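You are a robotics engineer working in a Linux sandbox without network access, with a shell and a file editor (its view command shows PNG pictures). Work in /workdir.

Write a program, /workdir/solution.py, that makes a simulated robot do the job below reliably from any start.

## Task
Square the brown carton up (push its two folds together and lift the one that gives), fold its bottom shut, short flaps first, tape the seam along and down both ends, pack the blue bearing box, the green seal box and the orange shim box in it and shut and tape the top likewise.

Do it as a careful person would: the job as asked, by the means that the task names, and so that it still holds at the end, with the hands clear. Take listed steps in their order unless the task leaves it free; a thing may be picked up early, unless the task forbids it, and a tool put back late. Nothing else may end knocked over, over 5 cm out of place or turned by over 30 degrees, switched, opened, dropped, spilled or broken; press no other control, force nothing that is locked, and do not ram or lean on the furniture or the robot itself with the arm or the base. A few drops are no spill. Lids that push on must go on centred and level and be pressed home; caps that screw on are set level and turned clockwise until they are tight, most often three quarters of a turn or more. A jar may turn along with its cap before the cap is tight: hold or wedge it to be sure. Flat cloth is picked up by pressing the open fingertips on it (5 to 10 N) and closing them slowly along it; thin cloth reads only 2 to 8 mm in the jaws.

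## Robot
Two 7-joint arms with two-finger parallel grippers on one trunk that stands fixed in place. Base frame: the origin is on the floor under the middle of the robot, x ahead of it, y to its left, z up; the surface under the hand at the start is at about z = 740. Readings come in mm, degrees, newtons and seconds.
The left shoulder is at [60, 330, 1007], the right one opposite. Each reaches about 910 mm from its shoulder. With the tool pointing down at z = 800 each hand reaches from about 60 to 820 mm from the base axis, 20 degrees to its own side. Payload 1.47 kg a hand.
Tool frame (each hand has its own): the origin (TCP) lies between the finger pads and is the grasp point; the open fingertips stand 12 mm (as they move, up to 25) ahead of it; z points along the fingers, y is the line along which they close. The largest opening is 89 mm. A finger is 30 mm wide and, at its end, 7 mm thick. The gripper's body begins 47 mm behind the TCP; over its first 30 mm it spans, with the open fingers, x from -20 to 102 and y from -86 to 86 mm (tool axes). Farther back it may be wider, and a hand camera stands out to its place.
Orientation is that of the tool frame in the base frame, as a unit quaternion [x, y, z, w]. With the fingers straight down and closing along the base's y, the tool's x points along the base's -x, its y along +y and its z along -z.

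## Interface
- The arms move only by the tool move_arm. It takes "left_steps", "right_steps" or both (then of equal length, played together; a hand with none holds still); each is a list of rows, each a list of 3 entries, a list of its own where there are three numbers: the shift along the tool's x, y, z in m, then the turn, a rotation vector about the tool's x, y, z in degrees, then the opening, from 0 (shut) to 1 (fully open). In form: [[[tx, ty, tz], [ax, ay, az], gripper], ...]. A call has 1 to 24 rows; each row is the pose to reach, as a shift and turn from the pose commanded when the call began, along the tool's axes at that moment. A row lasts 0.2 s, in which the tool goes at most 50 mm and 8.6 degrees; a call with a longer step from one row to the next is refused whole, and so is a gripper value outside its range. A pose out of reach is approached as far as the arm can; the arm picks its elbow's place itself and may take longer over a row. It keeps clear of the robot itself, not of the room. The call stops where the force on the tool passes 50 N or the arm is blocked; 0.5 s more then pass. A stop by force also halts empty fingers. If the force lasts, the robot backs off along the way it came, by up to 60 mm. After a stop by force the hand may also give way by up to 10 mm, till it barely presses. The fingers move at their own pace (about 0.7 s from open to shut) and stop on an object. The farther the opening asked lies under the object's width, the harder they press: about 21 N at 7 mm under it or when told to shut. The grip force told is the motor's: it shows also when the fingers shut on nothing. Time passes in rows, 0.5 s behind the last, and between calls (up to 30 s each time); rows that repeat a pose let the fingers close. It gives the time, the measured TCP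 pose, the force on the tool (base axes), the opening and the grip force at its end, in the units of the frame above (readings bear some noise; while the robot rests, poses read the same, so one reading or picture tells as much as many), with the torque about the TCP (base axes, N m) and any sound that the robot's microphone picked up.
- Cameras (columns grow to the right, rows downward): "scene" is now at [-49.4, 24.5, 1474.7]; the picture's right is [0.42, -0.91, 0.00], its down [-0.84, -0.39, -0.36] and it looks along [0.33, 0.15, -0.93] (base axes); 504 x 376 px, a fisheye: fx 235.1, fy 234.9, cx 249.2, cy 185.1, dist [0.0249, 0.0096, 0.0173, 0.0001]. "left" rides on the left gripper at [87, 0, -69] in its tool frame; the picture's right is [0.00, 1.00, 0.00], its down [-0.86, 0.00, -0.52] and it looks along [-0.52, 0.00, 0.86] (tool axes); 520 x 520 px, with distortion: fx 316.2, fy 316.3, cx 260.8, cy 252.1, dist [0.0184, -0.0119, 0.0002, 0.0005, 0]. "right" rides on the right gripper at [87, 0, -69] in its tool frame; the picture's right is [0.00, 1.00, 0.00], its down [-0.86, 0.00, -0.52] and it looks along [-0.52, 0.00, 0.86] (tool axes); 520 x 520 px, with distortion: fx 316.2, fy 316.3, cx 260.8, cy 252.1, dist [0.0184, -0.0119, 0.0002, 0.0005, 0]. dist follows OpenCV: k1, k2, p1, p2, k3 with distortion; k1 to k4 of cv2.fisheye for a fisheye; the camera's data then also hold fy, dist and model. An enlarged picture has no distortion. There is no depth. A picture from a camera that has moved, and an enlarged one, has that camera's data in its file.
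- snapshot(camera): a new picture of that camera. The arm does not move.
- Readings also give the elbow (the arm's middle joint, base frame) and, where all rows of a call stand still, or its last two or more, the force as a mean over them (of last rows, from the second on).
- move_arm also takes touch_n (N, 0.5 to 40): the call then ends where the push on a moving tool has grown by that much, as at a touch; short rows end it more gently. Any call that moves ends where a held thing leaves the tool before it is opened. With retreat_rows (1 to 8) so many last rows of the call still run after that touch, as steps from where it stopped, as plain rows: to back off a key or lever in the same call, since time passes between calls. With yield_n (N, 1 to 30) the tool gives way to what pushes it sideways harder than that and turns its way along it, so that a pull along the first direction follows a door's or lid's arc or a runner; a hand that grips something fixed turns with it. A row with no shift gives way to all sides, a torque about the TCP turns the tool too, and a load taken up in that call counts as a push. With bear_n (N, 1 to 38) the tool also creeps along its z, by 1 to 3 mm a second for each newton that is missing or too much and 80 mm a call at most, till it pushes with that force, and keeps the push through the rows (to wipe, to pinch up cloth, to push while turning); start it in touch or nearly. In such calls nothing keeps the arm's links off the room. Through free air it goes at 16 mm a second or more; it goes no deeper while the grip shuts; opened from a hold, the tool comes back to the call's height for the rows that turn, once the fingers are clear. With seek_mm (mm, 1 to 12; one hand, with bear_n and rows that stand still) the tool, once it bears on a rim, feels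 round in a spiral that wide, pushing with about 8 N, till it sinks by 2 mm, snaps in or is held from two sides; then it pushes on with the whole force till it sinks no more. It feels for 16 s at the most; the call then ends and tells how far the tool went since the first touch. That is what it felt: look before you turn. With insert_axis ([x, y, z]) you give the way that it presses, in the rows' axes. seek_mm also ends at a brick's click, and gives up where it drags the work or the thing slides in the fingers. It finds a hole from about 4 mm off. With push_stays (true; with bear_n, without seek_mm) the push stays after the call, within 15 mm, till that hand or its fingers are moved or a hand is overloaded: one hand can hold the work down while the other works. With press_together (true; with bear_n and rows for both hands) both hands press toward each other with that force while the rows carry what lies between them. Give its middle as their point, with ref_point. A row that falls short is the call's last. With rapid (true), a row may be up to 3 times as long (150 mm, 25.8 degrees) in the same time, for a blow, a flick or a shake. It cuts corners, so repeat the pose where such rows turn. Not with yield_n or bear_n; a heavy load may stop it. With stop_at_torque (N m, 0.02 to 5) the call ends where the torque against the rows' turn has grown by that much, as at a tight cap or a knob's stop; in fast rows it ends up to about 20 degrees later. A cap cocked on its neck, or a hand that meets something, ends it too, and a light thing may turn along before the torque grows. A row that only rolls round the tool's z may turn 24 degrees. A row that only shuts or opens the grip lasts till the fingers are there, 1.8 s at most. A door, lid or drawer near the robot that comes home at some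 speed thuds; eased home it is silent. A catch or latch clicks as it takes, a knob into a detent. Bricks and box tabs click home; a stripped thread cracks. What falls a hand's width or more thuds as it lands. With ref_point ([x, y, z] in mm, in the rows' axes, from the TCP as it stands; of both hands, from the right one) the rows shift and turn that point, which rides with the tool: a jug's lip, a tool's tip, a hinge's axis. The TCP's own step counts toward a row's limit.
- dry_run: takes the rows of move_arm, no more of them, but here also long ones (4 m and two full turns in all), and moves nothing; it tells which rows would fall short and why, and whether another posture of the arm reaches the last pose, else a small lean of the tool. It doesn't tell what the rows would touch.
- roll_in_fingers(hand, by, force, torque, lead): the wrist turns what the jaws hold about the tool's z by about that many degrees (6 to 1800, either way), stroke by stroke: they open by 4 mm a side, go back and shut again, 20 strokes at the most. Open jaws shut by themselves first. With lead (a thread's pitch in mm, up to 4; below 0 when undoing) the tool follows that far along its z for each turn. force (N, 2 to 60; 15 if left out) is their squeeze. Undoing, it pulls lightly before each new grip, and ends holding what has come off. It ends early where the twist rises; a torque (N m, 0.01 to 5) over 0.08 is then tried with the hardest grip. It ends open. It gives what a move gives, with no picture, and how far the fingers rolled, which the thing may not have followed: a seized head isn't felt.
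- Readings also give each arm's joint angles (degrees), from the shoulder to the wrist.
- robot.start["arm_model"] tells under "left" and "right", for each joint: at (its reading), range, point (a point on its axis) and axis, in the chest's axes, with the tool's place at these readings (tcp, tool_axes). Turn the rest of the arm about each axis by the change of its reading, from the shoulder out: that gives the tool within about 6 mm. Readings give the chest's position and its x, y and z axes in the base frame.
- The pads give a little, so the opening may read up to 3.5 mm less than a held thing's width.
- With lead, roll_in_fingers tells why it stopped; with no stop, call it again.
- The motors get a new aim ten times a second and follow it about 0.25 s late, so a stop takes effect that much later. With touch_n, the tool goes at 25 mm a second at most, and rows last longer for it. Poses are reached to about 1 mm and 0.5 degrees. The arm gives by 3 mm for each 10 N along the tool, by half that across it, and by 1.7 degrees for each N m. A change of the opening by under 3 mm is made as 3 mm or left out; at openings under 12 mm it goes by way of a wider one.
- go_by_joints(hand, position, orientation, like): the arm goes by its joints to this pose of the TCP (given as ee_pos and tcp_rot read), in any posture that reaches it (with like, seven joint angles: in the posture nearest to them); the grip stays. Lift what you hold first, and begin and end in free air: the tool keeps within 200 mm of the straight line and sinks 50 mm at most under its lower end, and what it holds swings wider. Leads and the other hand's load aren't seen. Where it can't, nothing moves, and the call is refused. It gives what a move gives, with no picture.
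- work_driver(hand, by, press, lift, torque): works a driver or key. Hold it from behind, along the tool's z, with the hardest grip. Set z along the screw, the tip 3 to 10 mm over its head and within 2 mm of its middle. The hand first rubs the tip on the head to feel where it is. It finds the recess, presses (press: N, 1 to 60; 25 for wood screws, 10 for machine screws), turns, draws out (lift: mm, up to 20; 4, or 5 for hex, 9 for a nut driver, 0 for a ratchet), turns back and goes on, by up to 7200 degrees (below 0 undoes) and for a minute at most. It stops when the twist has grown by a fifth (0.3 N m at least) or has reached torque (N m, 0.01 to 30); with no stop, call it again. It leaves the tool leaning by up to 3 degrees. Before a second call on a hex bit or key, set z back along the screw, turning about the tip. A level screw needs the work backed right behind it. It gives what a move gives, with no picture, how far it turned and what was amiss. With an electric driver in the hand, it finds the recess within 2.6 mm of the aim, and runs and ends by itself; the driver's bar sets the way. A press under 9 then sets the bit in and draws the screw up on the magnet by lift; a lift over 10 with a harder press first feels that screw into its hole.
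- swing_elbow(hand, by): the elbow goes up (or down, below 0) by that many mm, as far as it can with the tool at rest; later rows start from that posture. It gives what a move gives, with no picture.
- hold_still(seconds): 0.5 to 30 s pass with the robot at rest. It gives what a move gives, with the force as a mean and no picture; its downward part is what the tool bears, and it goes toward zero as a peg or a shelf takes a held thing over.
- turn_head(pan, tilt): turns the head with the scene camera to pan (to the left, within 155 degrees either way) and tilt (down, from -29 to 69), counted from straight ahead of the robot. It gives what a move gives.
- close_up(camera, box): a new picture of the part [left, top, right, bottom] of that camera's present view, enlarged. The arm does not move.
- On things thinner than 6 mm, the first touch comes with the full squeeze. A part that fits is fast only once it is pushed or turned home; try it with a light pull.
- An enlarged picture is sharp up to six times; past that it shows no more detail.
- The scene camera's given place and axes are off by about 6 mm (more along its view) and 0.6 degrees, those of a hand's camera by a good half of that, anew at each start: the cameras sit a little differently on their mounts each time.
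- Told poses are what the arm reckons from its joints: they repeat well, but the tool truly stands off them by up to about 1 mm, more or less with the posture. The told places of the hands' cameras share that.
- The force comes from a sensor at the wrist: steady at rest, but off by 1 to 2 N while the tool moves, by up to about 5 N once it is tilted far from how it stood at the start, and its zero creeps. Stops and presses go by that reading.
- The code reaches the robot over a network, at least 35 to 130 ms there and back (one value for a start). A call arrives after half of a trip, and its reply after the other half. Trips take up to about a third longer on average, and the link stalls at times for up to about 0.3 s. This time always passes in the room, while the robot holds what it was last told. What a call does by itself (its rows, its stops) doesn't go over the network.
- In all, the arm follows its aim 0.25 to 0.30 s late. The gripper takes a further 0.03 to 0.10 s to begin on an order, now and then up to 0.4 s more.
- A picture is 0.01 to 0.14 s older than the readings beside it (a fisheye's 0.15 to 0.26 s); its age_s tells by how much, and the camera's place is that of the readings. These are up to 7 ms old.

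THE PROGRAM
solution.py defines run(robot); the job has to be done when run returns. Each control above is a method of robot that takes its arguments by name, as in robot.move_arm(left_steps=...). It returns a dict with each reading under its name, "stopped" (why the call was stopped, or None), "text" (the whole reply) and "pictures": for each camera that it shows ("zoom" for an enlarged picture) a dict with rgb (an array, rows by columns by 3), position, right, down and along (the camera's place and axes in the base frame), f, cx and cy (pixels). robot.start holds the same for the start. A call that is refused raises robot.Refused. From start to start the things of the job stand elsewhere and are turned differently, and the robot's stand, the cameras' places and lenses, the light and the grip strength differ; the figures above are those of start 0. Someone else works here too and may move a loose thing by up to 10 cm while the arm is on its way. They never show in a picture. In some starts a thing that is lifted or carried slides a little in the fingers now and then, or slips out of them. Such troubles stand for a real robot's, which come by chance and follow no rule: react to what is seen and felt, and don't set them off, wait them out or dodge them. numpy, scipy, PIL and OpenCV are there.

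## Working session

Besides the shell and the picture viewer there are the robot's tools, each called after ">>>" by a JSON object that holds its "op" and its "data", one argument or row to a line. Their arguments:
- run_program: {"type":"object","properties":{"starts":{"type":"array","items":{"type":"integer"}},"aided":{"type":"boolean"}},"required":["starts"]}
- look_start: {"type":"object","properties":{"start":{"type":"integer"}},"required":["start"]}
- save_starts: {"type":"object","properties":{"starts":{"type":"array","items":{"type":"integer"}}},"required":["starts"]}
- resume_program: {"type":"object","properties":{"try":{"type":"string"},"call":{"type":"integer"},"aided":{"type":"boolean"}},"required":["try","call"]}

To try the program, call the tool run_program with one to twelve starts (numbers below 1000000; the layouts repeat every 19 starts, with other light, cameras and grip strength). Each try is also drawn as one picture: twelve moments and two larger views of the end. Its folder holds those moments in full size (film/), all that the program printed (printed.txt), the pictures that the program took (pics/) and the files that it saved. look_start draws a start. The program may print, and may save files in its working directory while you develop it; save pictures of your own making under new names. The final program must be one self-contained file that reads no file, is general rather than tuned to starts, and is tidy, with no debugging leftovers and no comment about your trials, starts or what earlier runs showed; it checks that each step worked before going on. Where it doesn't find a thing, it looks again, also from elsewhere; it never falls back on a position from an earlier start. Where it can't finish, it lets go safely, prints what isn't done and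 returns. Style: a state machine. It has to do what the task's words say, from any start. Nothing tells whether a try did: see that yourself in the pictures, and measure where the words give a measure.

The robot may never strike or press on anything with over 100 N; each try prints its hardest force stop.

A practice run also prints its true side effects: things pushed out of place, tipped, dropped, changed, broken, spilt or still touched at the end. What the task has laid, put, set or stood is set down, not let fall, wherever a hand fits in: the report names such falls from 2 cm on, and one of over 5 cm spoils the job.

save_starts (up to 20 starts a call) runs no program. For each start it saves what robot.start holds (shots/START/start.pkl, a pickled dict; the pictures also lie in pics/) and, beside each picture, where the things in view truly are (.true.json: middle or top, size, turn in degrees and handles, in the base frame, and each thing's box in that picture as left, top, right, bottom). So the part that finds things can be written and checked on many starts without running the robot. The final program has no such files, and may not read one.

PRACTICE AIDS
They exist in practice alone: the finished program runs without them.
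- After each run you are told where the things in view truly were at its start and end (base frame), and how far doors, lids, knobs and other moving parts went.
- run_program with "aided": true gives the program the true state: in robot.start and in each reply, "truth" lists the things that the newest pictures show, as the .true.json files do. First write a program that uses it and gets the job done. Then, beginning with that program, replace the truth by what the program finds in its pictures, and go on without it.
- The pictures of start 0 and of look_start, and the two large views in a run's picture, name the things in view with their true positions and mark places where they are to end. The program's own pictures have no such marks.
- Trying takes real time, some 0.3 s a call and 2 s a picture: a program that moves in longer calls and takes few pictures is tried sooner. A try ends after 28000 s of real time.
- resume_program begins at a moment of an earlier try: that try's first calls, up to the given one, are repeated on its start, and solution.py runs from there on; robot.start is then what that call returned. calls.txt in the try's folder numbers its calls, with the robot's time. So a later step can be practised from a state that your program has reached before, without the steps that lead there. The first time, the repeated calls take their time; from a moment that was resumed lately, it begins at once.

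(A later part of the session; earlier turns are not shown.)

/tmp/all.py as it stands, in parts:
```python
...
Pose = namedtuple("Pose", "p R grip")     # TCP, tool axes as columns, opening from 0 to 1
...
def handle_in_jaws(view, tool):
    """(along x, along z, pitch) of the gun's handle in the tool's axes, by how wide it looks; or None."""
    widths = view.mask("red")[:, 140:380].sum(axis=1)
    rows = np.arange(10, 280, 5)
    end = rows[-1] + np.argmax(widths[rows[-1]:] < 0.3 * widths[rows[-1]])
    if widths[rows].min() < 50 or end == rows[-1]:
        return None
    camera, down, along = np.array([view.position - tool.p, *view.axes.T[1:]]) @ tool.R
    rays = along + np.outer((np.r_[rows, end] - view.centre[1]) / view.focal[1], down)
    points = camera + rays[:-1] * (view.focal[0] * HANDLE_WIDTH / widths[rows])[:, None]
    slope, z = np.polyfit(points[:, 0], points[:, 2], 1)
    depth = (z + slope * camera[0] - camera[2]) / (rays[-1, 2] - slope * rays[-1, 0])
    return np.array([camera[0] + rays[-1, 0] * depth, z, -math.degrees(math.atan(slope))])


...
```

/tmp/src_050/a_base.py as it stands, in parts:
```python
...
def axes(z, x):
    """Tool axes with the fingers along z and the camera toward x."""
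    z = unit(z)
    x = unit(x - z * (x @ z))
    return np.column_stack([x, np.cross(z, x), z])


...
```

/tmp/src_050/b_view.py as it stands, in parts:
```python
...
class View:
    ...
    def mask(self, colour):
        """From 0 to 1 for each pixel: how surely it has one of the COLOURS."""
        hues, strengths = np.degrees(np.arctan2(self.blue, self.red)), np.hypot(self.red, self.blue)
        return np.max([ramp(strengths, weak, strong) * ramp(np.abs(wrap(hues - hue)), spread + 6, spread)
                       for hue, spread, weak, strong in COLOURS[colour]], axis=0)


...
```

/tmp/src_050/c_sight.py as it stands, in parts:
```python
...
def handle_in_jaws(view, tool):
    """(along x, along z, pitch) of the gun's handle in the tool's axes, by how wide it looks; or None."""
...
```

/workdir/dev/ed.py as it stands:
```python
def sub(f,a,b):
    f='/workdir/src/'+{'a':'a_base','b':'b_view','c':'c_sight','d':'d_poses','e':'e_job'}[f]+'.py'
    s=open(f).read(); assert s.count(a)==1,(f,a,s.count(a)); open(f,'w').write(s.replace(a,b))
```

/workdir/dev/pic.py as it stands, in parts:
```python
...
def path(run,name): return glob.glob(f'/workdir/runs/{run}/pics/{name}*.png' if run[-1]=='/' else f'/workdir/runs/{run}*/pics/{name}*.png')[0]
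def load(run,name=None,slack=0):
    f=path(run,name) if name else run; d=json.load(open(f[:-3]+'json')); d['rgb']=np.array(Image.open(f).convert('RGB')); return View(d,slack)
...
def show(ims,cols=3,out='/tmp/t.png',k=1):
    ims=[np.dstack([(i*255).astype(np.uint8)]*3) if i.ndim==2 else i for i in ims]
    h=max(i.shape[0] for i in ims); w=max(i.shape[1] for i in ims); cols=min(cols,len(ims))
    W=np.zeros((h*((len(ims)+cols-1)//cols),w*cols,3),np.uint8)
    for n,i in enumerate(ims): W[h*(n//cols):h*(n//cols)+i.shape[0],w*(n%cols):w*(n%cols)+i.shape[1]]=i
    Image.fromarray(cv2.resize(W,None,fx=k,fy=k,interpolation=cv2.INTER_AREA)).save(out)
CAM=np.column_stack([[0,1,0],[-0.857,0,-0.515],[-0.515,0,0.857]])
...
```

```bash
cd /workdir && show(){ n=$(grep -n "TROUBLE the roller" runs/$1/log.txt | sed -n "${2:-1}p" | cut -d: -f1); echo "== $1"; sed -n "$((n-${3:-16})),$((n+${4:-8}))p" runs/$1/log.txt | cut -c1-170; }; show 050_start8 1 14 14; show 050_start7 1 14 6; show 050_start13 1 14 5;  show 050_start15 2 18 6
```

```text
== 050_start8
149     mo r(417,96,1097) F(-2,0,6) w22 q(38,12,35,134,53,-65,-66)   rip, rip
150     mo r(391,141,1080) F(-2,1,4) w22 q(47,23,34,124,57,-74,-82)   
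151     mo r(369,178,1054) F(-2,1,3) w22 q(55,32,31,115,58,-80,-95)   rip
152     mo l(514,70,956) F(0,0,0) w44 q(10,17,11,99,22,74,64)   
153     mo l(516,68,942) F(0,-1,12) w45 q(10,18,11,100,23,72,63)   
154     mo r(360,194,1041) F(-2,1,8) w23 q(59,37,30,111,57,-82,-99)   
155     mo r(361,192,1027) F(-2,2,8) w25 q(59,38,29,112,56,-83,-97)   
156     mo r(362,190,1026) F(-2,2,8) w26 q(58,38,29,112,56,-83,-97)   rip
157     mo r(364,188,1026) F(-2,2,8) w26 q(58,38,29,113,56,-82,-97)   
158     mo r(364,185,1027) F(-2,2,7) w26 q(58,37,29,114,56,-82,-96)   
159     mo r(366,183,1026) F(-2,2,8) w26 q(58,37,29,114,55,-82,-96)   
160     mo r(367,182,1026) F(-2,2,8) w26 q(58,37,29,114,55,-82,-96)   
161     mo r(369,179,1026) F(-2,2,8) w26 q(57,36,28,115,55,-82,-95)   
162     mo r(370,177,1026) F(-2,2,8) w26 q(57,36,29,116,55,-82,-95)   
162 TROUBLE the roller does not reach the carton
163     mo r(348,216,1023) F(-1,1,-2) w22 q(89,37,-5,108,69,-68,-89)   rip
164     mo l(511,107,989) F(0,0,0) w44 q(7,13,9,99,22,80,61)  stopped in row 3 (left hand): the held thing left the tool; the comman 
165     mo l(502,213,1030) F(0,0,-1) w44 q(0,7,4,99,21,90,52)   
166     mo r(348,215,1047) F(-1,1,-2) w22 q(118,42,-41,109,81,-50,-86)    right hand out of reach, approached as far as the arm can: row 2 (row 2: the arm would meet the 
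167     mo r(428,78,1055) F(-2,1,-2) w22 q(109,18,-44,141,46,-57,-43)   
168     mo r(507,-55,1075) F(-4,6,17) w24 q(86,2,-53,154,5,-60,-10)   snap
169     mo r(585,-190,1070) F(-1,1,-2) w22 q(56,16,-63,142,-42,-68,43)   
170     mo r(662,-320,1078) F(-1,1,-2) w22 q(18,36,-50,111,-55,-83,86)   
171     mo l(503,213,1030) F(0,0,0) w44 q(0,7,4,99,20,90,52)   
172     mo r(662,-320,1102) F(-1,1,-2) w22 q(20,34,-53,109,-57,-82,89)   
173     go r(661,-321,1101) F(-1,1,-2) w22 q(-9,23,-15,112,-67,-67,79)   
174     mo r(581,-526,827) F(-2,1,-2) w22 q(-16,36,-3,142,3,-60,95)   
175     mo r(585,-527,776) F(0,0,-2) w22 q(-40,33,19,108,-5,40,100)   
176     mo r(584,-528,775) F(0,-1,0) w45 q(-40,33,19,108,-5,40,100)   
== 050_start7
141     mo r(418,90,1099) F(1,-1,4) w22 q(32,11,42,133,57,-64,-70)   rip
142     mo r(391,136,1081) F(1,0,3) w22 q(44,22,38,123,60,-74,-85)   rip
143     mo r(370,172,1055) F(0,0,2) w22 q(53,32,34,114,60,-80,-98)   
144     mo l(517,69,956) F(0,0,0) w44 q(8,18,13,98,21,74,64)   
145     mo l(518,67,940) F(0,-1,10) w45 q(8,19,13,100,21,71,64)   rip
146     mo r(360,189,1041) F(1,0,6) w23 q(57,37,33,110,59,-83,-102)   
147     mo r(361,186,1027) F(0,1,7) w26 q(57,38,32,111,58,-84,-100)   
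148     mo r(362,184,1027) F(0,1,7) w26 q(56,38,32,112,57,-84,-100)   rip
149     mo r(364,182,1027) F(0,1,6) w26 q(56,38,32,112,58,-84,-99)   
150     mo r(365,180,1027) F(-1,1,6) w26 q(56,37,32,113,57,-83,-99)   
151     mo r(366,177,1027) F(0,1,7) w26 q(56,37,32,114,57,-83,-98)   
152     mo r(368,175,1027) F(0,1,7) w26 q(55,37,32,114,57,-83,-98)   
153     mo r(369,173,1027) F(0,1,7) w26 q(55,36,32,115,57,-83,-98)   
154     mo r(370,171,1027) F(0,1,7) w26 q(55,36,32,115,57,-83,-98)   
154 TROUBLE the roller does not reach the carton
155     mo r(347,210,1022) F(1,0,-3) w22 q(92,37,-8,107,73,-67,-91)   rip
156     mo l(516,112,990) F(1,2,2) w44 q(5,13,11,98,21,79,62)  stopped in row 4 (left hand): the arm was blocked (arm near the other  
157     mo r(348,210,1022) F(0,0,-4) w22 q(92,37,-8,107,72,-67,-91)   
158     mo l(513,127,1028) F(1,3,1) w44 q(4,11,10,95,21,85,62)  stopped in row 4 (left hand): the arm was blocked (arm near the other  
159     mo r(347,210,1023) F(0,0,-4) w22 q(92,37,-8,107,72,-67,-91)   
160     mo l(512,126,1064) F(0,2,0) w44 q(4,10,10,90,21,90,63)  stopped in row 3 (left hand): the arm was blocked (arm near the other  
== 050_start13
169     mo r(420,89,1097) F(1,0,3) w22 q(25,14,52,129,62,-66,-77)   rip
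170     mo r(394,134,1080) F(0,0,3) w22 q(37,26,48,119,63,-77,-92)   rip
171     mo r(374,171,1054) F(1,0,1) w22 q(48,36,42,110,61,-84,-104)   rip
172     mo l(517,68,955) F(0,0,0) w44 q(33,19,-15,97,29,78,58)   
173     mo l(518,68,940) F(-2,2,12) w46 q(32,20,-15,98,30,76,57)   
174     mo r(364,187,1040) F(1,1,6) w23 q(55,39,36,106,62,-85,-106)   
175     mo r(365,184,1027) F(0,2,7) w26 q(58,39,31,107,62,-84,-103)   
176     mo r(367,181,1027) F(0,2,7) w26 q(58,39,31,108,62,-84,-102)   rip
177     mo r(368,180,1026) F(0,2,7) w26 q(58,38,31,108,62,-83,-102)   
178     mo r(369,177,1026) F(0,2,7) w26 q(57,38,31,109,62,-83,-102)   
179     mo r(371,175,1026) F(0,2,6) w26 q(57,38,31,110,62,-83,-101)   
180     mo r(372,174,1027) F(0,2,6) w26 q(57,38,31,110,62,-83,-101)   
181     mo r(373,171,1026) F(0,3,7) w26 q(56,37,31,111,62,-83,-101)   
182     mo r(374,169,1027) F(1,2,6) w26 q(56,37,31,111,62,-83,-100)   
182 TROUBLE the roller does not reach the carton
183     mo r(352,208,1022) F(1,1,-4) w22 q(61,43,31,100,64,-84,-104)   rip
184     mo l(511,170,1014) F(1,3,2) w44 q(26,10,-19,98,25,87,53)  stopped in row 5 (left hand): the arm was blocked (arm near the other  
185     mo r(352,208,1022) F(1,1,-4) w22 q(62,43,31,100,64,-84,-104)   
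186     mo l(510,174,1048) F(1,2,0) w44 q(25,9,-18,94,24,92,54)  stopped in row 3 (left hand): the arm was blocked (arm near the other  
187     mo r(352,207,1022) F(1,1,-4) w22 q(62,43,31,100,64,-84,-104)   
== 050_start15
226     go r(650,-318,1064) F(0,1,-4) w22 q(-32,24,12,119,-68,-61,71)   
227     go r(638,-315,1106) F(0,1,-4) w22 q(-5,19,-20,118,-66,-69,78)   
228   jaws [-4.1 -9.4 14.1]
228 STATE tape bottom 452.4
229     mo r(607,-270,970) F(2,-2,-4) w22 q(-4,30,-15,129,-61,-74,63)   
230     mo r(602,-261,970) F(5,-8,-3) w23 q(-3,28,-15,132,-59,-73,60)   
231     mo r(601,-260,992) F(3,-5,-5) w24 q(-3,25,-15,132,-61,-71,64)   
232     mo r(600,-260,1013) F(4,-6,-5) w24 q(-3,22,-16,131,-63,-69,67)   rip
233     mo r(590,-241,1043) F(2,-2,-5) w24 q(0,13,-16,135,-63,-62,61)   
234     mo r(574,-215,1068) F(2,-3,-4) w23 q(3,3,-14,141,-59,-54,49)   rip
235     mo r(557,-186,1081) F(4,-5,-4) w23 q(7,-5,-10,148,-48,-47,33)   
236     mo r(557,-186,1080) F(3,-5,-3) w23 q(7,-4,-10,148,-48,-47,33)   
237     mo r(557,-186,1077) F(4,-5,-4) w23 q(7,-4,-10,148,-47,-48,32)   
238     mo r(557,-186,1074) F(3,-5,-3) w23 q(7,-4,-10,148,-47,-48,32)   rip
239     mo r(557,-185,1071) F(3,-5,-4) w23 q(7,-4,-10,148,-47,-48,31)   
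240     mo r(557,-186,1070) F(3,-5,-3) w23 q(7,-3,-10,148,-46,-48,31)   
241     mo r(558,-186,1067) F(3,-5,-3) w23 q(7,-3,-10,149,-46,-49,30)   
242     mo r(557,-185,1064) F(3,-5,-4) w23 q(7,-2,-10,149,-45,-49,30)   
242 TROUBLE the roller does not reach the carton
243     mo r(557,-185,1085) F(3,-4,-5) w23 q(7,-6,-10,147,-50,-46,35)   rip
244     mo l(487,206,1031) F(0,-1,0) w45 q(-3,4,8,102,20,89,52)   
245     mo r(629,-307,1068) F(-1,1,-5) w22 q(-4,22,-22,116,-74,-69,80)   snap
246     mo r(588,-510,864) F(0,1,-4) w22 q(-8,33,-9,144,5,-64,95)   
247     mo r(584,-528,774) F(0,1,-2) w22 q(-44,34,23,108,-8,39,102)   
248     mo r(584,-528,774) F(0,1,0) w45 q(-44,34,23,108,-9,40,102)   
```

```bash
cd /workdir && ls runs/050_start15/pics | sed -n 40,75p | tr '\n' ' '; sed -n '/^21[5-9]/p;/^22[0-8]/p' runs/050_start15/log.txt | cut -c1-200;  sed -n '/^18[6-9]/p;/^19[0-9]/p;/^20[0-9]/p' runs/050_start15/log.txt | cut -c1-170
```

```text
061_right.png 082_left.json 082_left.png 083_right.json 083_right.png 100_left.json 100_left.png 101_right.json 101_right.png 112_left.json 112_left.png 113_right.json 113_right.png 124_left.json 124_left.png 125_right.json 125_right.png 139_left.json 139_left.png 140_right.json 140_right.png 146_right.json 146_right.png 150_right.json 150_right.png 157_right.json 157_right.png 205_zoom.json 205_zoom.png 207_right.json 207_right.png 210_left.json 210_left.png 211_right.json 211_right.png 217_right.json 215     mo r(561,-567,977) F(0,1,0) w89 q(-8,17,-23,95,15,70,84)   
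216   find red tape (592,-481,60) (0, 0, -42) (591,-482,769,60,0)
217     mo r(587,-526,817) F(0,1,0) w45 q(-6,29,-19,106,22,48,83)   
218     mo r(587,-526,773) F(0,1,0) w45 q(-7,34,-17,107,24,42,81)   
219     mo r(587,-526,773) F(1,1,0) w22 q(-7,34,-17,107,24,42,81)   
220   jaws [-25.3  -7.2   6.5]
221     mo r(585,-527,773) F(1,1,0) w22 q(-7,33,-17,107,24,42,80)   
222     sw r(585,-527,773) F(0,1,0) w22 q(-7,33,-17,107,24,42,80)    right hand out of reach, approached as far as the arm can: row 1
223     mo r(590,-508,864) F(0,1,-2) w22 q(-55,44,44,142,13,-69,59)   
224     mo r(636,-313,1105) F(0,0,-4) w22 q(-61,23,43,121,-73,-52,68)   
226     go r(650,-318,1064) F(0,1,-4) w22 q(-32,24,12,119,-68,-61,71)   
227     go r(638,-315,1106) F(0,1,-4) w22 q(-5,19,-20,118,-66,-69,78)   
228   jaws [-4.1 -9.4 14.1]
228 STATE tape bottom 452.4
186     mo r(589,-527,773) F(0,1,0) w22 q(-7,34,-17,106,25,43,80)   
187   jaws [-25.1  -6.9   6.7]
188     mo r(585,-528,773) F(0,0,0) w22 q(-7,34,-18,107,25,43,80)   
189     sw r(585,-527,773) F(0,0,0) w22 q(-7,34,-18,107,25,43,80)    right hand out of reach, approached as far as the arm can: row 1
190     mo r(582,-527,821) F(0,1,0) w0 q(-58,34,46,139,31,-39,56)  stopped in row 10 (right hand): the held thing left the tool; the comm 
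190 TROUBLE what the right hand held has slipped out
191     mo l(436,36,976) F(0,0,0) w49 q(4,-15,30,136,31,37,133)   
192     mo r(555,-517,848) F(0,1,0) w0 q(-64,26,52,146,31,-36,60)   
193     mo l(436,36,1006) F(0,0,0) w49 q(3,-17,29,133,30,42,134) r(556,-516,1000) F(0,1,0) w0 q(-12,-10,-11,145,-14,-3,108)   
193 STATE park_gun bottom 389.7
194     go l(440,250,1120) F(0,0,0) w49 q(11,-16,1,109,0,88,12)   
195     go r(430,-400,1150) F(0,1,0) w0 q(-8,-18,-2,105,-1,93,-10)   
196     mo l(439,250,1120) F(0,0,0) w89 q(11,-17,1,109,0,88,12) r(430,-400,1150) F(0,1,1) w89 q(-8,-17,-2,104,0,93,-10)   
197   find red tape (612,-500,56) (0, 0, -42) (613,-495,769,57,0)
198     mo r(628,-506,982) F(0,0,0) w89 q(-12,24,-6,82,3,74,-75)   
199   find red tape (612,-495,57) (0, 0, -42) (613,-495,769,57,0)
200     mo r(602,-541,819) F(0,0,0) w53 q(-18,31,-4,100,3,49,-79)   
201     mo r(603,-541,774) F(0,0,0) w53 q(-18,36,-4,100,3,44,-80)   
202     mo r(602,-541,773) F(0,1,0) w22 q(-18,36,-4,101,3,44,-79)   
203     mo r(584,-528,773) F(0,0,1) w22 q(-18,32,-3,107,2,41,-82)   
204     mo r(584,-528,773) F(0,0,0) w45 q(-18,32,-3,107,2,41,-82)   
205     mo r(583,-527,988) F(0,1,0) w45 q(-18,17,-3,92,1,71,-81)   
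205 STATE park_gun bottom 413.7
206     mo r(606,-489,983) F(0,0,1) w89 q(-15,19,-2,90,0,71,-76)   
207   find red tape (590,-482,60) (0, 0, -42) (591,-482,769,60,0)
207 STATE turn_to_gun bottom 414.9
208     go l(369,149,1012) F(0,0,0) w89 q(4,-38,16,146,27,58,127)   
209     go r(584,-218,1012) F(1,1,0) w89 q(8,18,-4,86,19,85,60)   
```

```bash
cd /workdir && ls runs/050_start15/pics | grep png | sed -n 38,46p | tr '\n' ' '; ls runs/050_start13/pics | grep png | tail -5 | tr '\n' ' '; python3 - <<'E'
exec(open('dev/pic.py').read())
import os
fs=[f for f in sorted(glob.glob('runs/050_start15/pics/*_right.png')) if 218<int(os.path.basename(f)[:3])<265][:3]
gs=sorted(glob.glob('runs/050_start13/pics/*_right.png'))[-2:]
print(fs,gs)
show([load(f).rgb for f in fs[:2]+gs],4,k=0.7)
E
```

```text
217_right.png 221_right.png 232_zoom.png 234_right.png 243_right.png 246_left.png 247_right.png 253_right.png 257_right.png 165_left.png 166_right.png 173_right.png 178_right.png 184_right.png ['runs/050_start15/pics/221_right.png', 'runs/050_start15/pics/234_right.png', 'runs/050_start15/pics/243_right.png'] ['runs/050_start13/pics/178_right.png', 'runs/050_start13/pics/184_right.png']
```

View /tmp/t.png

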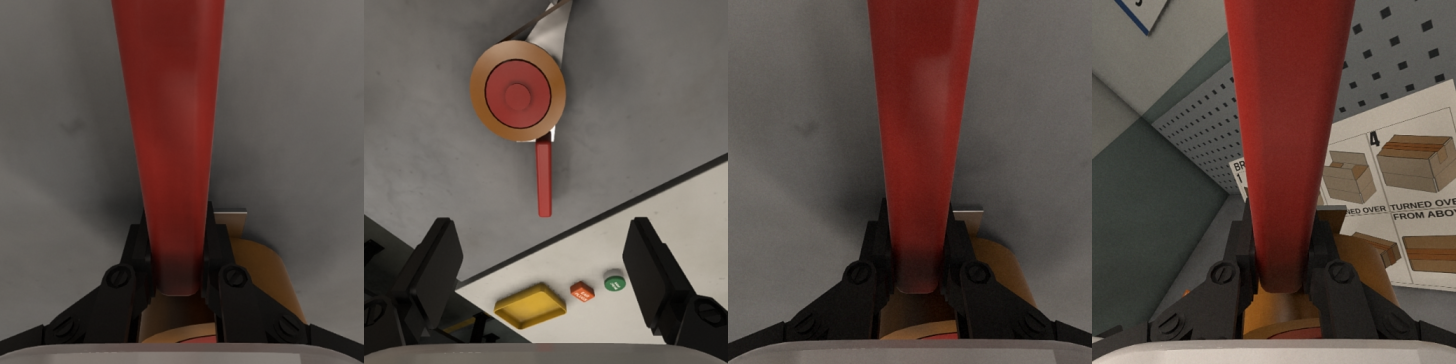

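```bash
cd /workdir && python3 - <<'E'
exec(open('dev/pic.py').read())
import os
fs=[f for f in sorted(glob.glob('runs/050_start15/pics/*_right.png')) if 255<int(os.path.basename(f)[:3])<275]
print(fs)
ims=[]
for f in fs[:2]:
    v=load(f); ims+= [v.rgb, v.mask('red')]
    print(v.mask('red')[:,140:380].sum(axis=1)[10:460:15].round())
show(ims,4,k=0.7)
E
```

```text
['runs/050_start15/pics/257_right.png', 'runs/050_start15/pics/266_right.png']
[159. 156. 152. 148. 145. 141. 137. 134. 130. 126. 123. 119. 115. 112.
 108. 104. 101.  97.  93.  91.  88.  85.  82.  78.  75.  73.  51.  48.
   7.   0.]
[212. 209. 207. 205. 199. 193. 187. 181. 174. 168. 162. 156. 150. 144.
 137. 132. 125. 118. 111. 107. 101.  97.  91.  87.  80.  74.  26.   7.
   0.   0.]
```

View /tmp/t.png

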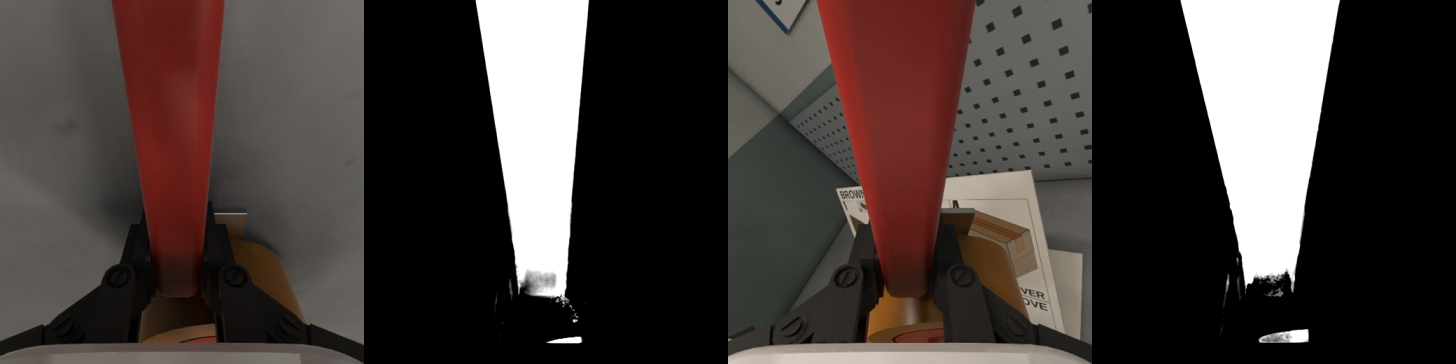

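```bash
cd /workdir && cat > /tmp/h.py <<'E'
exec(open('dev/pic.py').read())
import os
pairs=[]
for d in sorted(glob.glob('runs/0[45][08]_start*')):
    fs=[]
    for f in sorted(glob.glob(d+'/pics/*_right.png')):
        im=np.array(Image.open(f).convert('RGB')).astype(float)
        c=im[20:280,240:280].mean(axis=(0,1))
        if c[0]>2*c[1] and (im[20:280,260,0]>1.7*im[20:280,260,1]).mean()>0.95: fs.append(f)
    pairs.append((d,fs))
pickle.dump(pairs,open('/tmp/jaws.pkl','wb'))
ims=[]
for d,fs in pairs[::2]:
    for f in fs[:2]:
        v=load(f); a=v.rgb[350:500,190:330]; t=np.clip(v.red[350:500,190:330]/1.0,0,1)
        ims.append(np.vstack([np.clip(a*2.0,0,255).astype(np.uint8),np.dstack([(t*255).astype(np.uint8)]*3)]))
show(ims,12,k=0.85)
E
python3 /tmp/h.py
```

```text
(no output)
```

View /tmp/t.png

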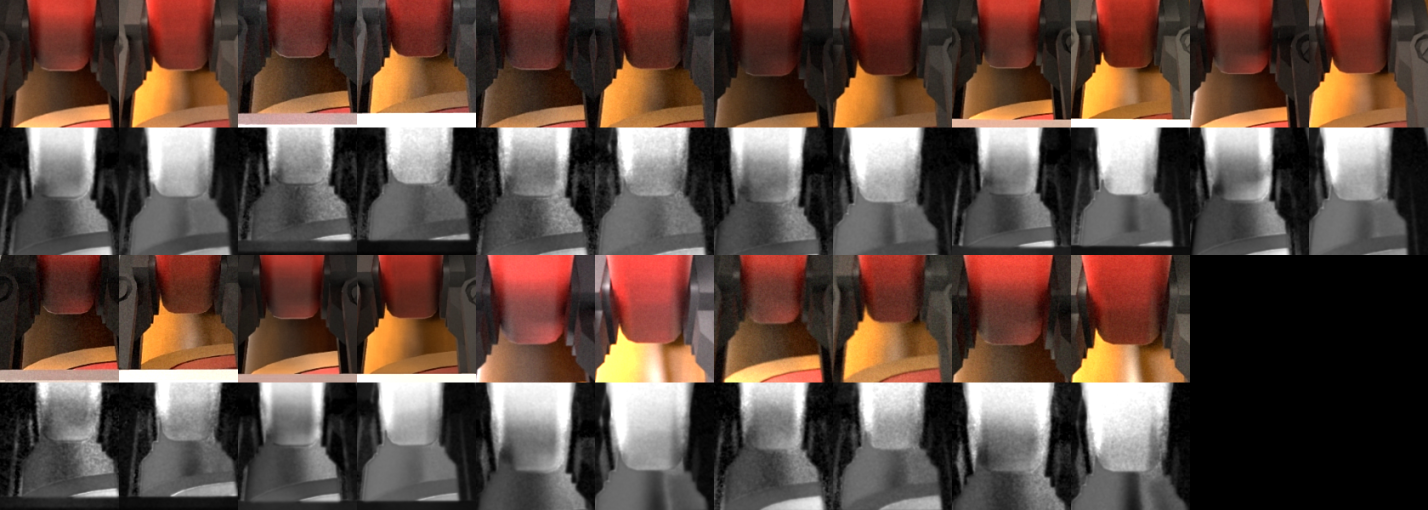

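```bash
cd /workdir && cat > /tmp/e.py <<'E'
exec(open('dev/ed.py').read())
sub('c','''    end = rows[-1] + np.argmax(widths[rows[-1]:] < 0.3 * widths[rows[-1]])
    if widths[rows].min() < 50 or end == rows[-1]:
        return None
''','''    if widths[rows].min() < 50:
        return None
    tint = (view.red + view.blue)[330:475, 250:280].mean(axis=1)        # it drops where the handle ends
    end = 334 + np.argmax(np.convolve(tint, [-1] * 4 + [0] + [1] * 4, "valid"))
''')
E
python3 /tmp/e.py; cat > /tmp/h2.py <<'E'
exec(open('dev/pic.py').read())
for d,fs in pickle.load(open('/tmp/jaws.pkl','rb')):
    o=[]
    for f in fs:
        v=load(f); R=v.axes@CAM.T; t=Pose(v.position-R@[87,0,-69],R,0)
        o.append(handle_in_jaws(v,t))
    print(d[5:],*[' %s'%np.round(x,1).tolist() if i%2==0 else '%s;'%np.round(x-o[i-1],1).tolist() for i,x in enumerate(o)])
E
python3 /tmp/h2.py
```

```text
040_start14  [-26.6, -8.2, 6.8] [-1.5, 0.8, 0.3];
048_start1  [-28.6, -9.6, 7.1] [-2.3, 0.7, 0.4];  [-28.1, -9.6, 7.3] [-3.1, 1.0, 0.6];
048_start10  [-21.1, -5.1, 7.1] [-1.7, 0.7, 0.2];  [-24.1, -4.8, 7.1] [-1.0, 0.8, 0.2];
048_start11  [-25.3, -5.4, 7.2] [-1.3, 0.6, 0.7];  [-26.7, -5.5, 7.2] [-1.6, 0.6, 0.3];
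048_start2  [-20.6, -10.2, 6.8] [-5.2, 1.5, 1.1];  [-20.5, -9.9, 6.8] [-4.5, 0.9, 1.7];
048_start4  [-29.9, -5.5, 7.3] [-1.2, 2.8, 2.2];
048_start5  [-21.8, -12.0, 6.7] [-2.0, 0.4, 0.2];  [-23.1, -11.8, 6.7] [-3.6, 0.9, 0.5];
048_start6  [-24.0, -5.2, 7.0] [-2.1, 0.6, 1.6];  [-22.9, -4.6, 7.1] [-4.2, 1.3, 1.6];
048_start7  [-35.2, -3.6, 7.3] [0.7, -0.2, -0.2];  [-35.2, -3.6, 7.4] [-1.1, 0.5, 0.1];
048_start8  [-20.3, -19.5, 7.6] [1.0, -0.3, -0.1];
048_start9  [-28.9, -8.9, 7.3] [0.2, 0.1, 0.2];  [-28.9, -9.1, 6.9] [-2.8, 1.0, 1.0];
050_start12  [-24.6, -5.6, 7.1] [-1.6, 0.6, 0.4];  [-25.1, -5.3, 6.9] [-2.4, 1.1, 0.8];
050_start13  [-25.3, -3.7, 6.9] [-8.6, 0.9, 5.5];
050_start14  [-27.8, -9.1, 6.8] [-1.4, 0.7, 0.4];  [-27.7, -8.1, 6.8] [-1.8, 0.9, 0.6];  [-29.0, -9.2, 6.7] [-2.3, 1.1, 0.4];
050_start15  [-27.0, -4.9, 6.3] [-3.7, 1.1, 1.2];  [-25.1, -4.9, 6.8] [-0.2, -0.2, -0.2];  [-30.1, -7.6, 14.1] [4.8, 3.2, -7.4];  [-28.9, -3.2, 7.7] [1.1, -2.1, -1.4];  [-32.3, -3.8, 7.4]
050_start16  [-26.0, -8.4, 7.3] [-1.8, 0.5, 0.6];  [-26.6, -8.4, 7.1] [-2.5, 1.1, 0.7];
050_start17  [-22.6, -17.4, 7.4] [-3.6, 1.3, 0.8];  [-20.8, -18.2, 6.8] [-5.2, 1.8, 1.1];
050_start18  [-19.7, -12.2, 6.5] [-1.3, 0.8, 0.3];  [-21.6, -11.7, 6.6] [-0.6, 0.6, 0.2];  [-20.3, -11.6, 6.5] [-0.7, 0.6, 0.2];  [-18.9, -10.9, 6.6] [-0.2, 0.3, 0.2];  [-19.7, -11.3, 6.9] [-0.7, 0.6, 0.1];
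050_start4  [-29.9, -6.3, 7.3] [-1.1, 0.8, 0.9];  [-28.5, -6.1, 7.1] [-5.8, 1.8, 1.4];
050_start7  [-36.3, -2.7, 7.3] [-1.4, 1.2, 2.3];
050_start8  [-19.1, -19.0, 7.4] [2.5, -0.6, 0.0];
050_start9  [-26.1, -9.5, 6.7] [-2.0, 5.6, 0.8];  [-27.8, -9.0, 7.1] [-3.5, 1.1, 0.8];
```

```bash
cd /workdir && for s in 12 16 4 17 15 7; do echo "== $s"; grep -n "TROUBLE what the left" runs/050_start$s/log.txt | cut -d: -f1 | while read n; do sed -n "$((n-6)),$((n))p" runs/050_start$s/log.txt | cut -c1-160; sed -n "$((n+1)),$((n+22))p" runs/050_start$s/log.txt | grep -E "find|moved" | head -4; echo; done; done
```

```text
== 12
228     mo l(693,247,890) F(0,0,0) w89 q(3,38,7,77,-5,66,16)   
229   find orange (718,232,6) (70, 48, 24) (718,233,752,6,0)
230     mo l(735,234,817) F(0,0,0) w59 q(5,53,6,63,-5,64,17)   
231     mo l(735,234,773) F(0,0,0) w59 q(5,56,6,65,-6,60,17)   
232     mo l(735,234,773) F(0,0,0) w48 q(5,56,6,65,-6,60,17)   
233     mo l(700,239,941) F(0,0,1) w40 q(4,37,6,69,-4,74,16)  stopped in row 7 (left hand): the held thing left the tool; the comman 
233 TROUBLE what the left hand held has slipped out
241   find green (472,28,133) (75, 58, 20) (473,28,757,-47,0)
241   find orange None  (783,228,752,-11,0)
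241   find blue None  (560,240,758,90,0)
244   find orange (782,226,168) (70, 48, 24) (783,228,752,-11,0)

== 16
194     mo l(678,301,890) F(0,0,0) w89 q(4,33,-2,85,1,63,40)   
195   find green (658,290,38) (75, 58, 20) (657,290,750,38,0)
196     mo l(673,300,812) F(0,0,0) w69 q(5,37,-2,90,2,52,40)   
197     mo l(673,300,767) F(0,0,0) w69 q(5,42,-2,91,2,47,40)   
198     mo l(673,300,768) F(1,0,2) w57 q(4,42,-2,91,2,47,40)   
199     mo l(592,173,965) F(0,0,0) w50 q(11,16,6,97,-2,67,18)  stopped in row 13 (left hand): the held thing left the tool; the comma thud
199 TROUBLE what the left hand held has slipped out
206   find green None  (599,208,750,12,0)
206   find orange None  (753,139,752,-90,0)
206   find blue None  (480,201,758,-86,0)
209   find green (601,209,13) (75, 58, 20) (599,208,750,12,0)

== 4
194   find green (575,293,98) (75, 58, 20) (575,293,750,99,0)
195     mo l(572,310,811) F(0,0,0) w69 q(9,20,-7,118,4,42,98)   
196     mo l(572,310,766) F(0,0,0) w69 q(8,26,-6,119,5,36,97)   
197     mo l(572,311,767) F(0,0,1) w57 q(8,26,-6,119,5,36,97)   
198     mo l(540,199,966) F(0,-1,0) w57 q(15,6,0,111,0,64,59)   
199     mo l(525,144,966) F(-1,0,0) w50 q(17,6,5,110,0,64,38)  stopped in row 4 (left hand): the held thing left the tool; the comman thud
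199 TROUBLE what the left hand held has slipped out
206   find green None  (514,159,750,31,0)
206   find orange None  (679,225,752,-179,0)
206   find blue None  (386,246,758,-25,0)
209   find green (516,159,31) (75, 58, 20) (514,159,750,31,0)

== 17
25     mo l(513,134,890) F(0,0,0) w89 q(14,10,10,118,-2,52,33)   
26   find orange (511,135,9) (70, 48, 24) (510,135,752,-170,0)
27     mo l(510,135,818) F(0,0,0) w59 q(14,17,9,123,-4,41,36)   
28     mo l(511,135,774) F(0,0,0) w59 q(15,22,8,124,-5,35,37)   
29     mo l(510,135,773) F(0,0,0) w48 q(15,22,8,124,-5,35,36)   
30     mo l(552,165,820) F(0,0,0) w40 q(11,21,8,116,-4,44,27)  stopped in row 5 (left hand): the held thing left the tool; the comman 
30 TROUBLE what the left hand held has slipped out
33 STATE find_boxes bottom 45.3
35   find green (520,235,66) (75, 58, 20) (515,238,750,-113,0)
36   find orange (512,133,14) (70, 48, 24) (509,135,752,-165,0)
37   find blue (411,38,15) (56, 56, 36) (409,40,758,16,0)

268   find blue (593,318,0) (56, 56, 36) (593,319,758,0,0)
269     mo l(605,318,828) F(0,0,0) w67 q(7,24,-6,110,3,46,-1)   
270     mo l(606,318,783) F(0,0,0) w67 q(7,29,-6,110,4,41,-1)   
271     mo l(606,318,784) F(1,1,0) w56 q(7,29,-6,110,4,41,-1)   
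272     mo l(575,196,965) F(0,0,-3) w56 q(12,12,3,102,-1,66,-32)   
273     mo l(547,83,964) F(0,0,0) w48 q(16,15,12,99,-4,66,-62)  stopped in row 6 (left hand): the held thing left the tool; the comman thud
273 TROUBLE what the left hand held has slipped out
281   find green (473,27,133) (75, 58, 20) (472,27,757,133,0)
281   find orange (474,-92,46) (70, 48, 24) (470,-91,759,-135,0)
281   find blue None  (553,131,758,-77,0)
284   find blue (553,131,14) (56, 56, 36) (553,131,758,-77,0)

== 15
412     mo l(623,228,890) F(0,0,0) w89 q(4,24,8,99,-4,58,13)   
413   find blue (612,229,0) (56, 56, 36) (611,229,758,180,0)
414     mo l(624,228,829) F(0,0,0) w67 q(4,29,7,102,-5,50,13)   
415     mo l(624,228,783) F(0,0,0) w67 q(4,33,6,103,-5,44,14)   
416     mo l(624,228,783) F(1,0,0) w56 q(4,33,6,103,-5,44,14)   
417     mo l(624,228,940) F(0,0,0) w48 q(4,21,7,94,-3,65,12)  stopped in row 7 (left hand): the held thing left the tool; the comman thud
417 TROUBLE what the left hand held has slipped out
425   find green (451,27,133) (75, 58, 20) (452,27,757,133,0)
425   find orange (410,-127,67) (70, 48, 24) (447,-91,759,-135,0)
425   find blue None  (609,228,758,180,0)
428   find blue (610,227,0) (56, 56, 36) (609,228,758,180,0)

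== 7
25     mo l(550,126,890) F(0,0,0) w89 q(15,16,8,109,-3,55,32)   
26   find blue (554,124,9) (56, 56, 36) (554,125,758,9,0)
27     mo l(554,125,828) F(0,0,0) w67 q(15,22,8,112,-4,46,34)   
28     mo l(553,125,783) F(0,0,0) w67 q(16,27,7,113,-5,40,35)   
29     mo l(553,125,784) F(0,0,0) w56 q(16,27,7,113,-5,40,35)   
30     mo l(550,231,799) F(0,0,0) w49 q(6,20,6,121,-3,40,13)  stopped in row 9 (left hand): the held thing left the tool; the comman 
30 TROUBLE what the left hand held has slipped out
33 STATE find_boxes bottom 47.0
35   find green (644,228,81) (75, 58, 20) (646,228,750,81,0)
36   find orange (691,129,17) (70, 48, 24) (693,128,752,15,0)
37   find blue (548,227,-1) (56, 56, 36) (551,225,758,-2,0)
```

```bash
cd /workdir && n=$(grep -n "TROUBLE a short" runs/050_start17/log.txt | cut -d: -f1); sed -n "$((n-32)),$((n+32))p" runs/050_start17/log.txt | cut -c1-200 | grep -v "^[0-9]*     go"
```

```text
284   find blue (553,131,14) (56, 56, 36) (553,131,758,-77,0)
285     mo l(605,318,984) F(0,0,0) w89 q(5,14,-4,97,1,70,0)   
287     mo l(550,142,890) F(0,0,0) w89 q(68,23,-52,110,22,57,110)   
288   find blue (553,132,13) (56, 56, 36) (553,131,758,-77,0)
289     mo l(551,143,828) F(0,0,0) w67 q(64,29,-47,113,28,49,105)   
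290     mo l(551,143,783) F(0,0,0) w67 q(62,35,-44,114,34,45,101)   
291     mo l(551,143,783) F(0,0,0) w56 q(62,35,-44,114,34,45,101)   
292     mo l(513,-10,964) F(0,0,-3) w56 q(81,29,-56,92,25,72,163)   
293     mo l(513,-9,872) F(0,0,-3) w56 q(80,35,-52,100,32,61,159)   
294     mo l(513,-10,810) F(0,0,-2) w56 q(77,40,-48,103,36,54,156)  stopped in row 15 (left hand): the force on the tool changed by as muc 
295   moved blue bearing box (523,-17,785) (528,-17,772) -38.0 26
295     mo l(513,-10,810) F(1,0,0) w64 q(77,40,-48,103,36,54,156)   
296     mo l(514,-10,985) F(0,0,0) w64 q(80,28,-56,90,24,75,164)   
296 STATE pack top 587.9
298     mo l(494,184,938) F(0,0,0) w89 q(22,-3,-11,128,24,54,87) r(497,-242,938) F(0,0,0) w89 q(24,-3,-21,127,23,57,80)   
300   see (495,-28,-90) -> pack (495,-28,-89) 0.70 0.56 0.26 C(496,-30,790) -90/90 bB90 fB90 lB89 lW89 rB89
301     mo l(494,185,985) F(0,0,0) w89 q(22,-6,-11,123,21,61,91) r(497,-241,984) F(0,0,0) w89 q(24,-6,-21,123,20,64,84)   
302     mo l(454,-28,1002) F(0,0,0) w89 q(37,-2,12,122,-33,44,70) r(430,-400,1150) F(0,0,1) w89 q(28,-21,-30,104,-10,94,0)   
303   find green (471,28,133) (75, 58, 20) (470,28,757,134,0)
303   find orange (470,-88,44) (70, 48, 24) (470,-90,759,-134,0)
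303   find blue (534,-19,50) (56, 56, 36) (528,-17,772,-37,26)
303 STATE fold_short top 598.5
304     mo l(493,185,939) F(0,0,0) w89 q(19,-3,-8,128,24,54,88) r(496,-241,938) F(0,-1,1) w89 q(24,-4,-21,127,22,57,80)   
306   see (495,-28,-89) -> pack (495,-29,-89) 0.69 0.56 0.27 C(496,-30,790) -90/90 bB90 fB90 lB89 lW89 rB89
307     mo l(493,126,914) F(0,0,0) w26 q(22,1,-5,128,33,48,85) r(497,-184,914) F(0,-1,1) w27 q(26,0,-17,129,32,52,78)   
308     mo l(494,46,879) F(1,1,3) w26 q(29,10,0,122,22,41,103) r(497,-104,880) F(0,-2,3) w27 q(32,7,-10,126,25,43,94)   
309     mo l(495,36,848) F(1,0,4) w26 q(37,16,-5,119,13,41,113) r(497,-95,842) F(0,1,4) w27 q(41,13,-15,125,18,40,101)  stopped in row 11 (left hand): the force on the tool changed by as muc 
310   moved blue bearing box (529,-17,772) (522,-12,764) -39.0 4
311     mo l(493,50,882) F(0,0,0) w26 q(32,10,-4,122,24,42,102) r(495,-109,883) F(-1,0,1) w27 q(37,6,-16,127,25,44,93)   
312     mo l(494,50,953) F(0,0,0) w26 q(32,4,-4,117,20,52,107) r(495,-108,953) F(0,-1,0) w27 q(37,0,-16,121,20,54,100)   
312 TROUBLE a short flap met something
313     mo l(494,62,990) F(0,0,0) w26 q(31,1,-5,114,18,58,108)   
314     mo r(495,-120,992) F(0,-1,1) w27 q(36,-3,-16,118,18,60,101)   
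315     mo l(493,62,998) F(0,0,0) w26 q(31,1,-5,114,18,59,108) r(495,-120,998) F(-1,-1,1) w27 q(35,-3,-16,117,17,61,101)   
315 STATE fold_short top 644.6
316     mo l(491,184,937) F(0,0,0) w89 q(23,-4,-12,128,23,54,89) r(496,-242,939) F(0,-1,1) w88 q(27,-4,-24,127,21,57,81)   
318   see (495,-29,-89) -> fold_long (496,-29,-90) 0.60 0.68 0.26 C(496,-30,790) -90/90 bB90 fB90 lB89 lT66 lW89 rB89 rT69
319     mo l(497,183,938) F(0,0,0) w89 q(23,-2,-12,127,24,54,87) r(497,-242,938) F(0,-1,1) w88 q(27,-4,-24,128,22,57,81)   
320     mo l(495,126,914) F(0,0,0) w27 q(25,2,-9,128,33,48,84) r(496,-184,914) F(0,-1,0) w26 q(29,0,-20,129,32,52,78)   
321     mo l(495,45,877) F(0,-1,0) w27 q(32,11,-4,122,23,41,102) r(495,-103,878) F(0,-1,1) w26 q(36,7,-13,126,26,43,94)   
322     mo l(496,37,837) F(0,-2,2) w27 q(38,18,-6,118,10,41,115) r(496,-99,830) F(-1,1,3) w26 q(44,14,-18,125,16,39,104)  stopped in row 13 (left hand): the force on the tool changed by as muc 
324     mo l(495,51,884) F(0,0,0) w27 q(32,10,-4,122,24,42,101) r(496,-109,885) F(0,-1,1) w26 q(39,6,-18,126,26,45,93)   
325     mo l(495,51,953) F(0,0,0) w27 q(32,4,-4,117,20,52,106) r(496,-110,955) F(0,-1,1) w26 q(38,0,-18,121,20,54,100)   
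325 STATE fold_long top 686.6
326     mo l(495,185,937) F(0,0,0) w89 q(22,-2,-12,127,24,54,87) r(495,-243,939) F(0,-1,1) w89 q(29,-4,-26,128,22,57,81)   
328   see (496,-29,-90) -> fold_long (495,-29,-90) 0.68 0.27 0.61 C(496,-30,790) -90/90 bB90 fB90 lB89 lT76 lW89 rB89 rT81
330     mo l(609,-22,928) F(0,0,0) w0 q(32,42,-3,64,10,77,72) r(382,-36,928) F(0,-1,1) w0 q(-43,-46,74,132,53,66,138)   
331     mo l(580,-18,926) F(5,0,0) w0 q(32,34,-2,76,13,72,71) r(417,-36,925) F(-5,-1,3) w0 q(-49,-43,78,130,56,61,134)  stopped in row 9 (left hand): the force on the tool changed by as much 
333     mo l(606,-24,927) F(0,0,0) w0 q(32,42,-3,64,10,77,72) r(383,-36,928) F(0,-1,1) w0 q(-43,-46,74,132,52,66,139)   
334     mo l(606,-24,997) F(0,0,0) w0 q(31,43,-3,50,10,89,74) r(382,-36,998) F(0,-1,1) w0 q(-41,-46,65,124,46,75,142)   
336     mo l(493,183,938) F(0,0,0) w88 q(22,-3,-12,127,24,54,86) r(497,-242,938) F(0,-1,1) w89 q(-1,-3,4,127,24,58,79)   
338   see (495,-29,-90) -> fold_long (495,-26,-89) 0.57 0.26 0.51 C(496,-28,790) -89/90 bB90 fB90 lB89 lT76 lW89 rB89 rT81
339     mo l(490,186,938) F(0,-1,0) w88 q(22,-4,-11,129,23,53,88) r(499,-239,938) F(0,-1,1) w89 q(-1,-3,4,126,24,58,79)   
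340     mo l(492,129,914) F(0,0,0) w27 q(24,1,-8,129,34,48,85) r(498,-182,914) F(0,-1,1) w27 q(3,0,6,128,32,52,77)   
341     mo l(494,48,877) F(0,-1,0) w27 q(32,10,-3,123,24,41,102) r(496,-101,877) F(0,-1,1) w27 q(11,8,12,126,21,42,95)   
342     mo l(494,49,824) F(0,-3,4) w27 q(38,18,-6,119,9,40,116) r(497,-100,825) F(-1,3,7) w27 q(18,15,9,124,2,39,113)   
344     mo l(493,53,886) F(1,0,0) w27 q(31,9,-3,123,24,42,102) r(497,-106,885) F(0,-1,0) w27 q(10,6,12,126,22,43,95)   
345     mo l(493,54,956) F(0,0,0) w27 q(30,3,-4,118,20,52,106) r(496,-106,955) F(0,-1,1) w27 q(10,0,11,121,20,54,98)   
345 STATE fold_long top 766.2
346     mo l(490,187,938) F(1,0,0) w89 q(22,-4,-11,129,24,53,88) r(500,-240,938) F(0,0,1) w88 q(1,-3,2,126,24,58,78)   
348   see (495,-26,-89) -> fold_long (496,-28,-90) 0.58 0.27 0.51 C(496,-28,790) -89/90 bB90 fB90 lB89 lT91 lW89 rB89 rT88
```

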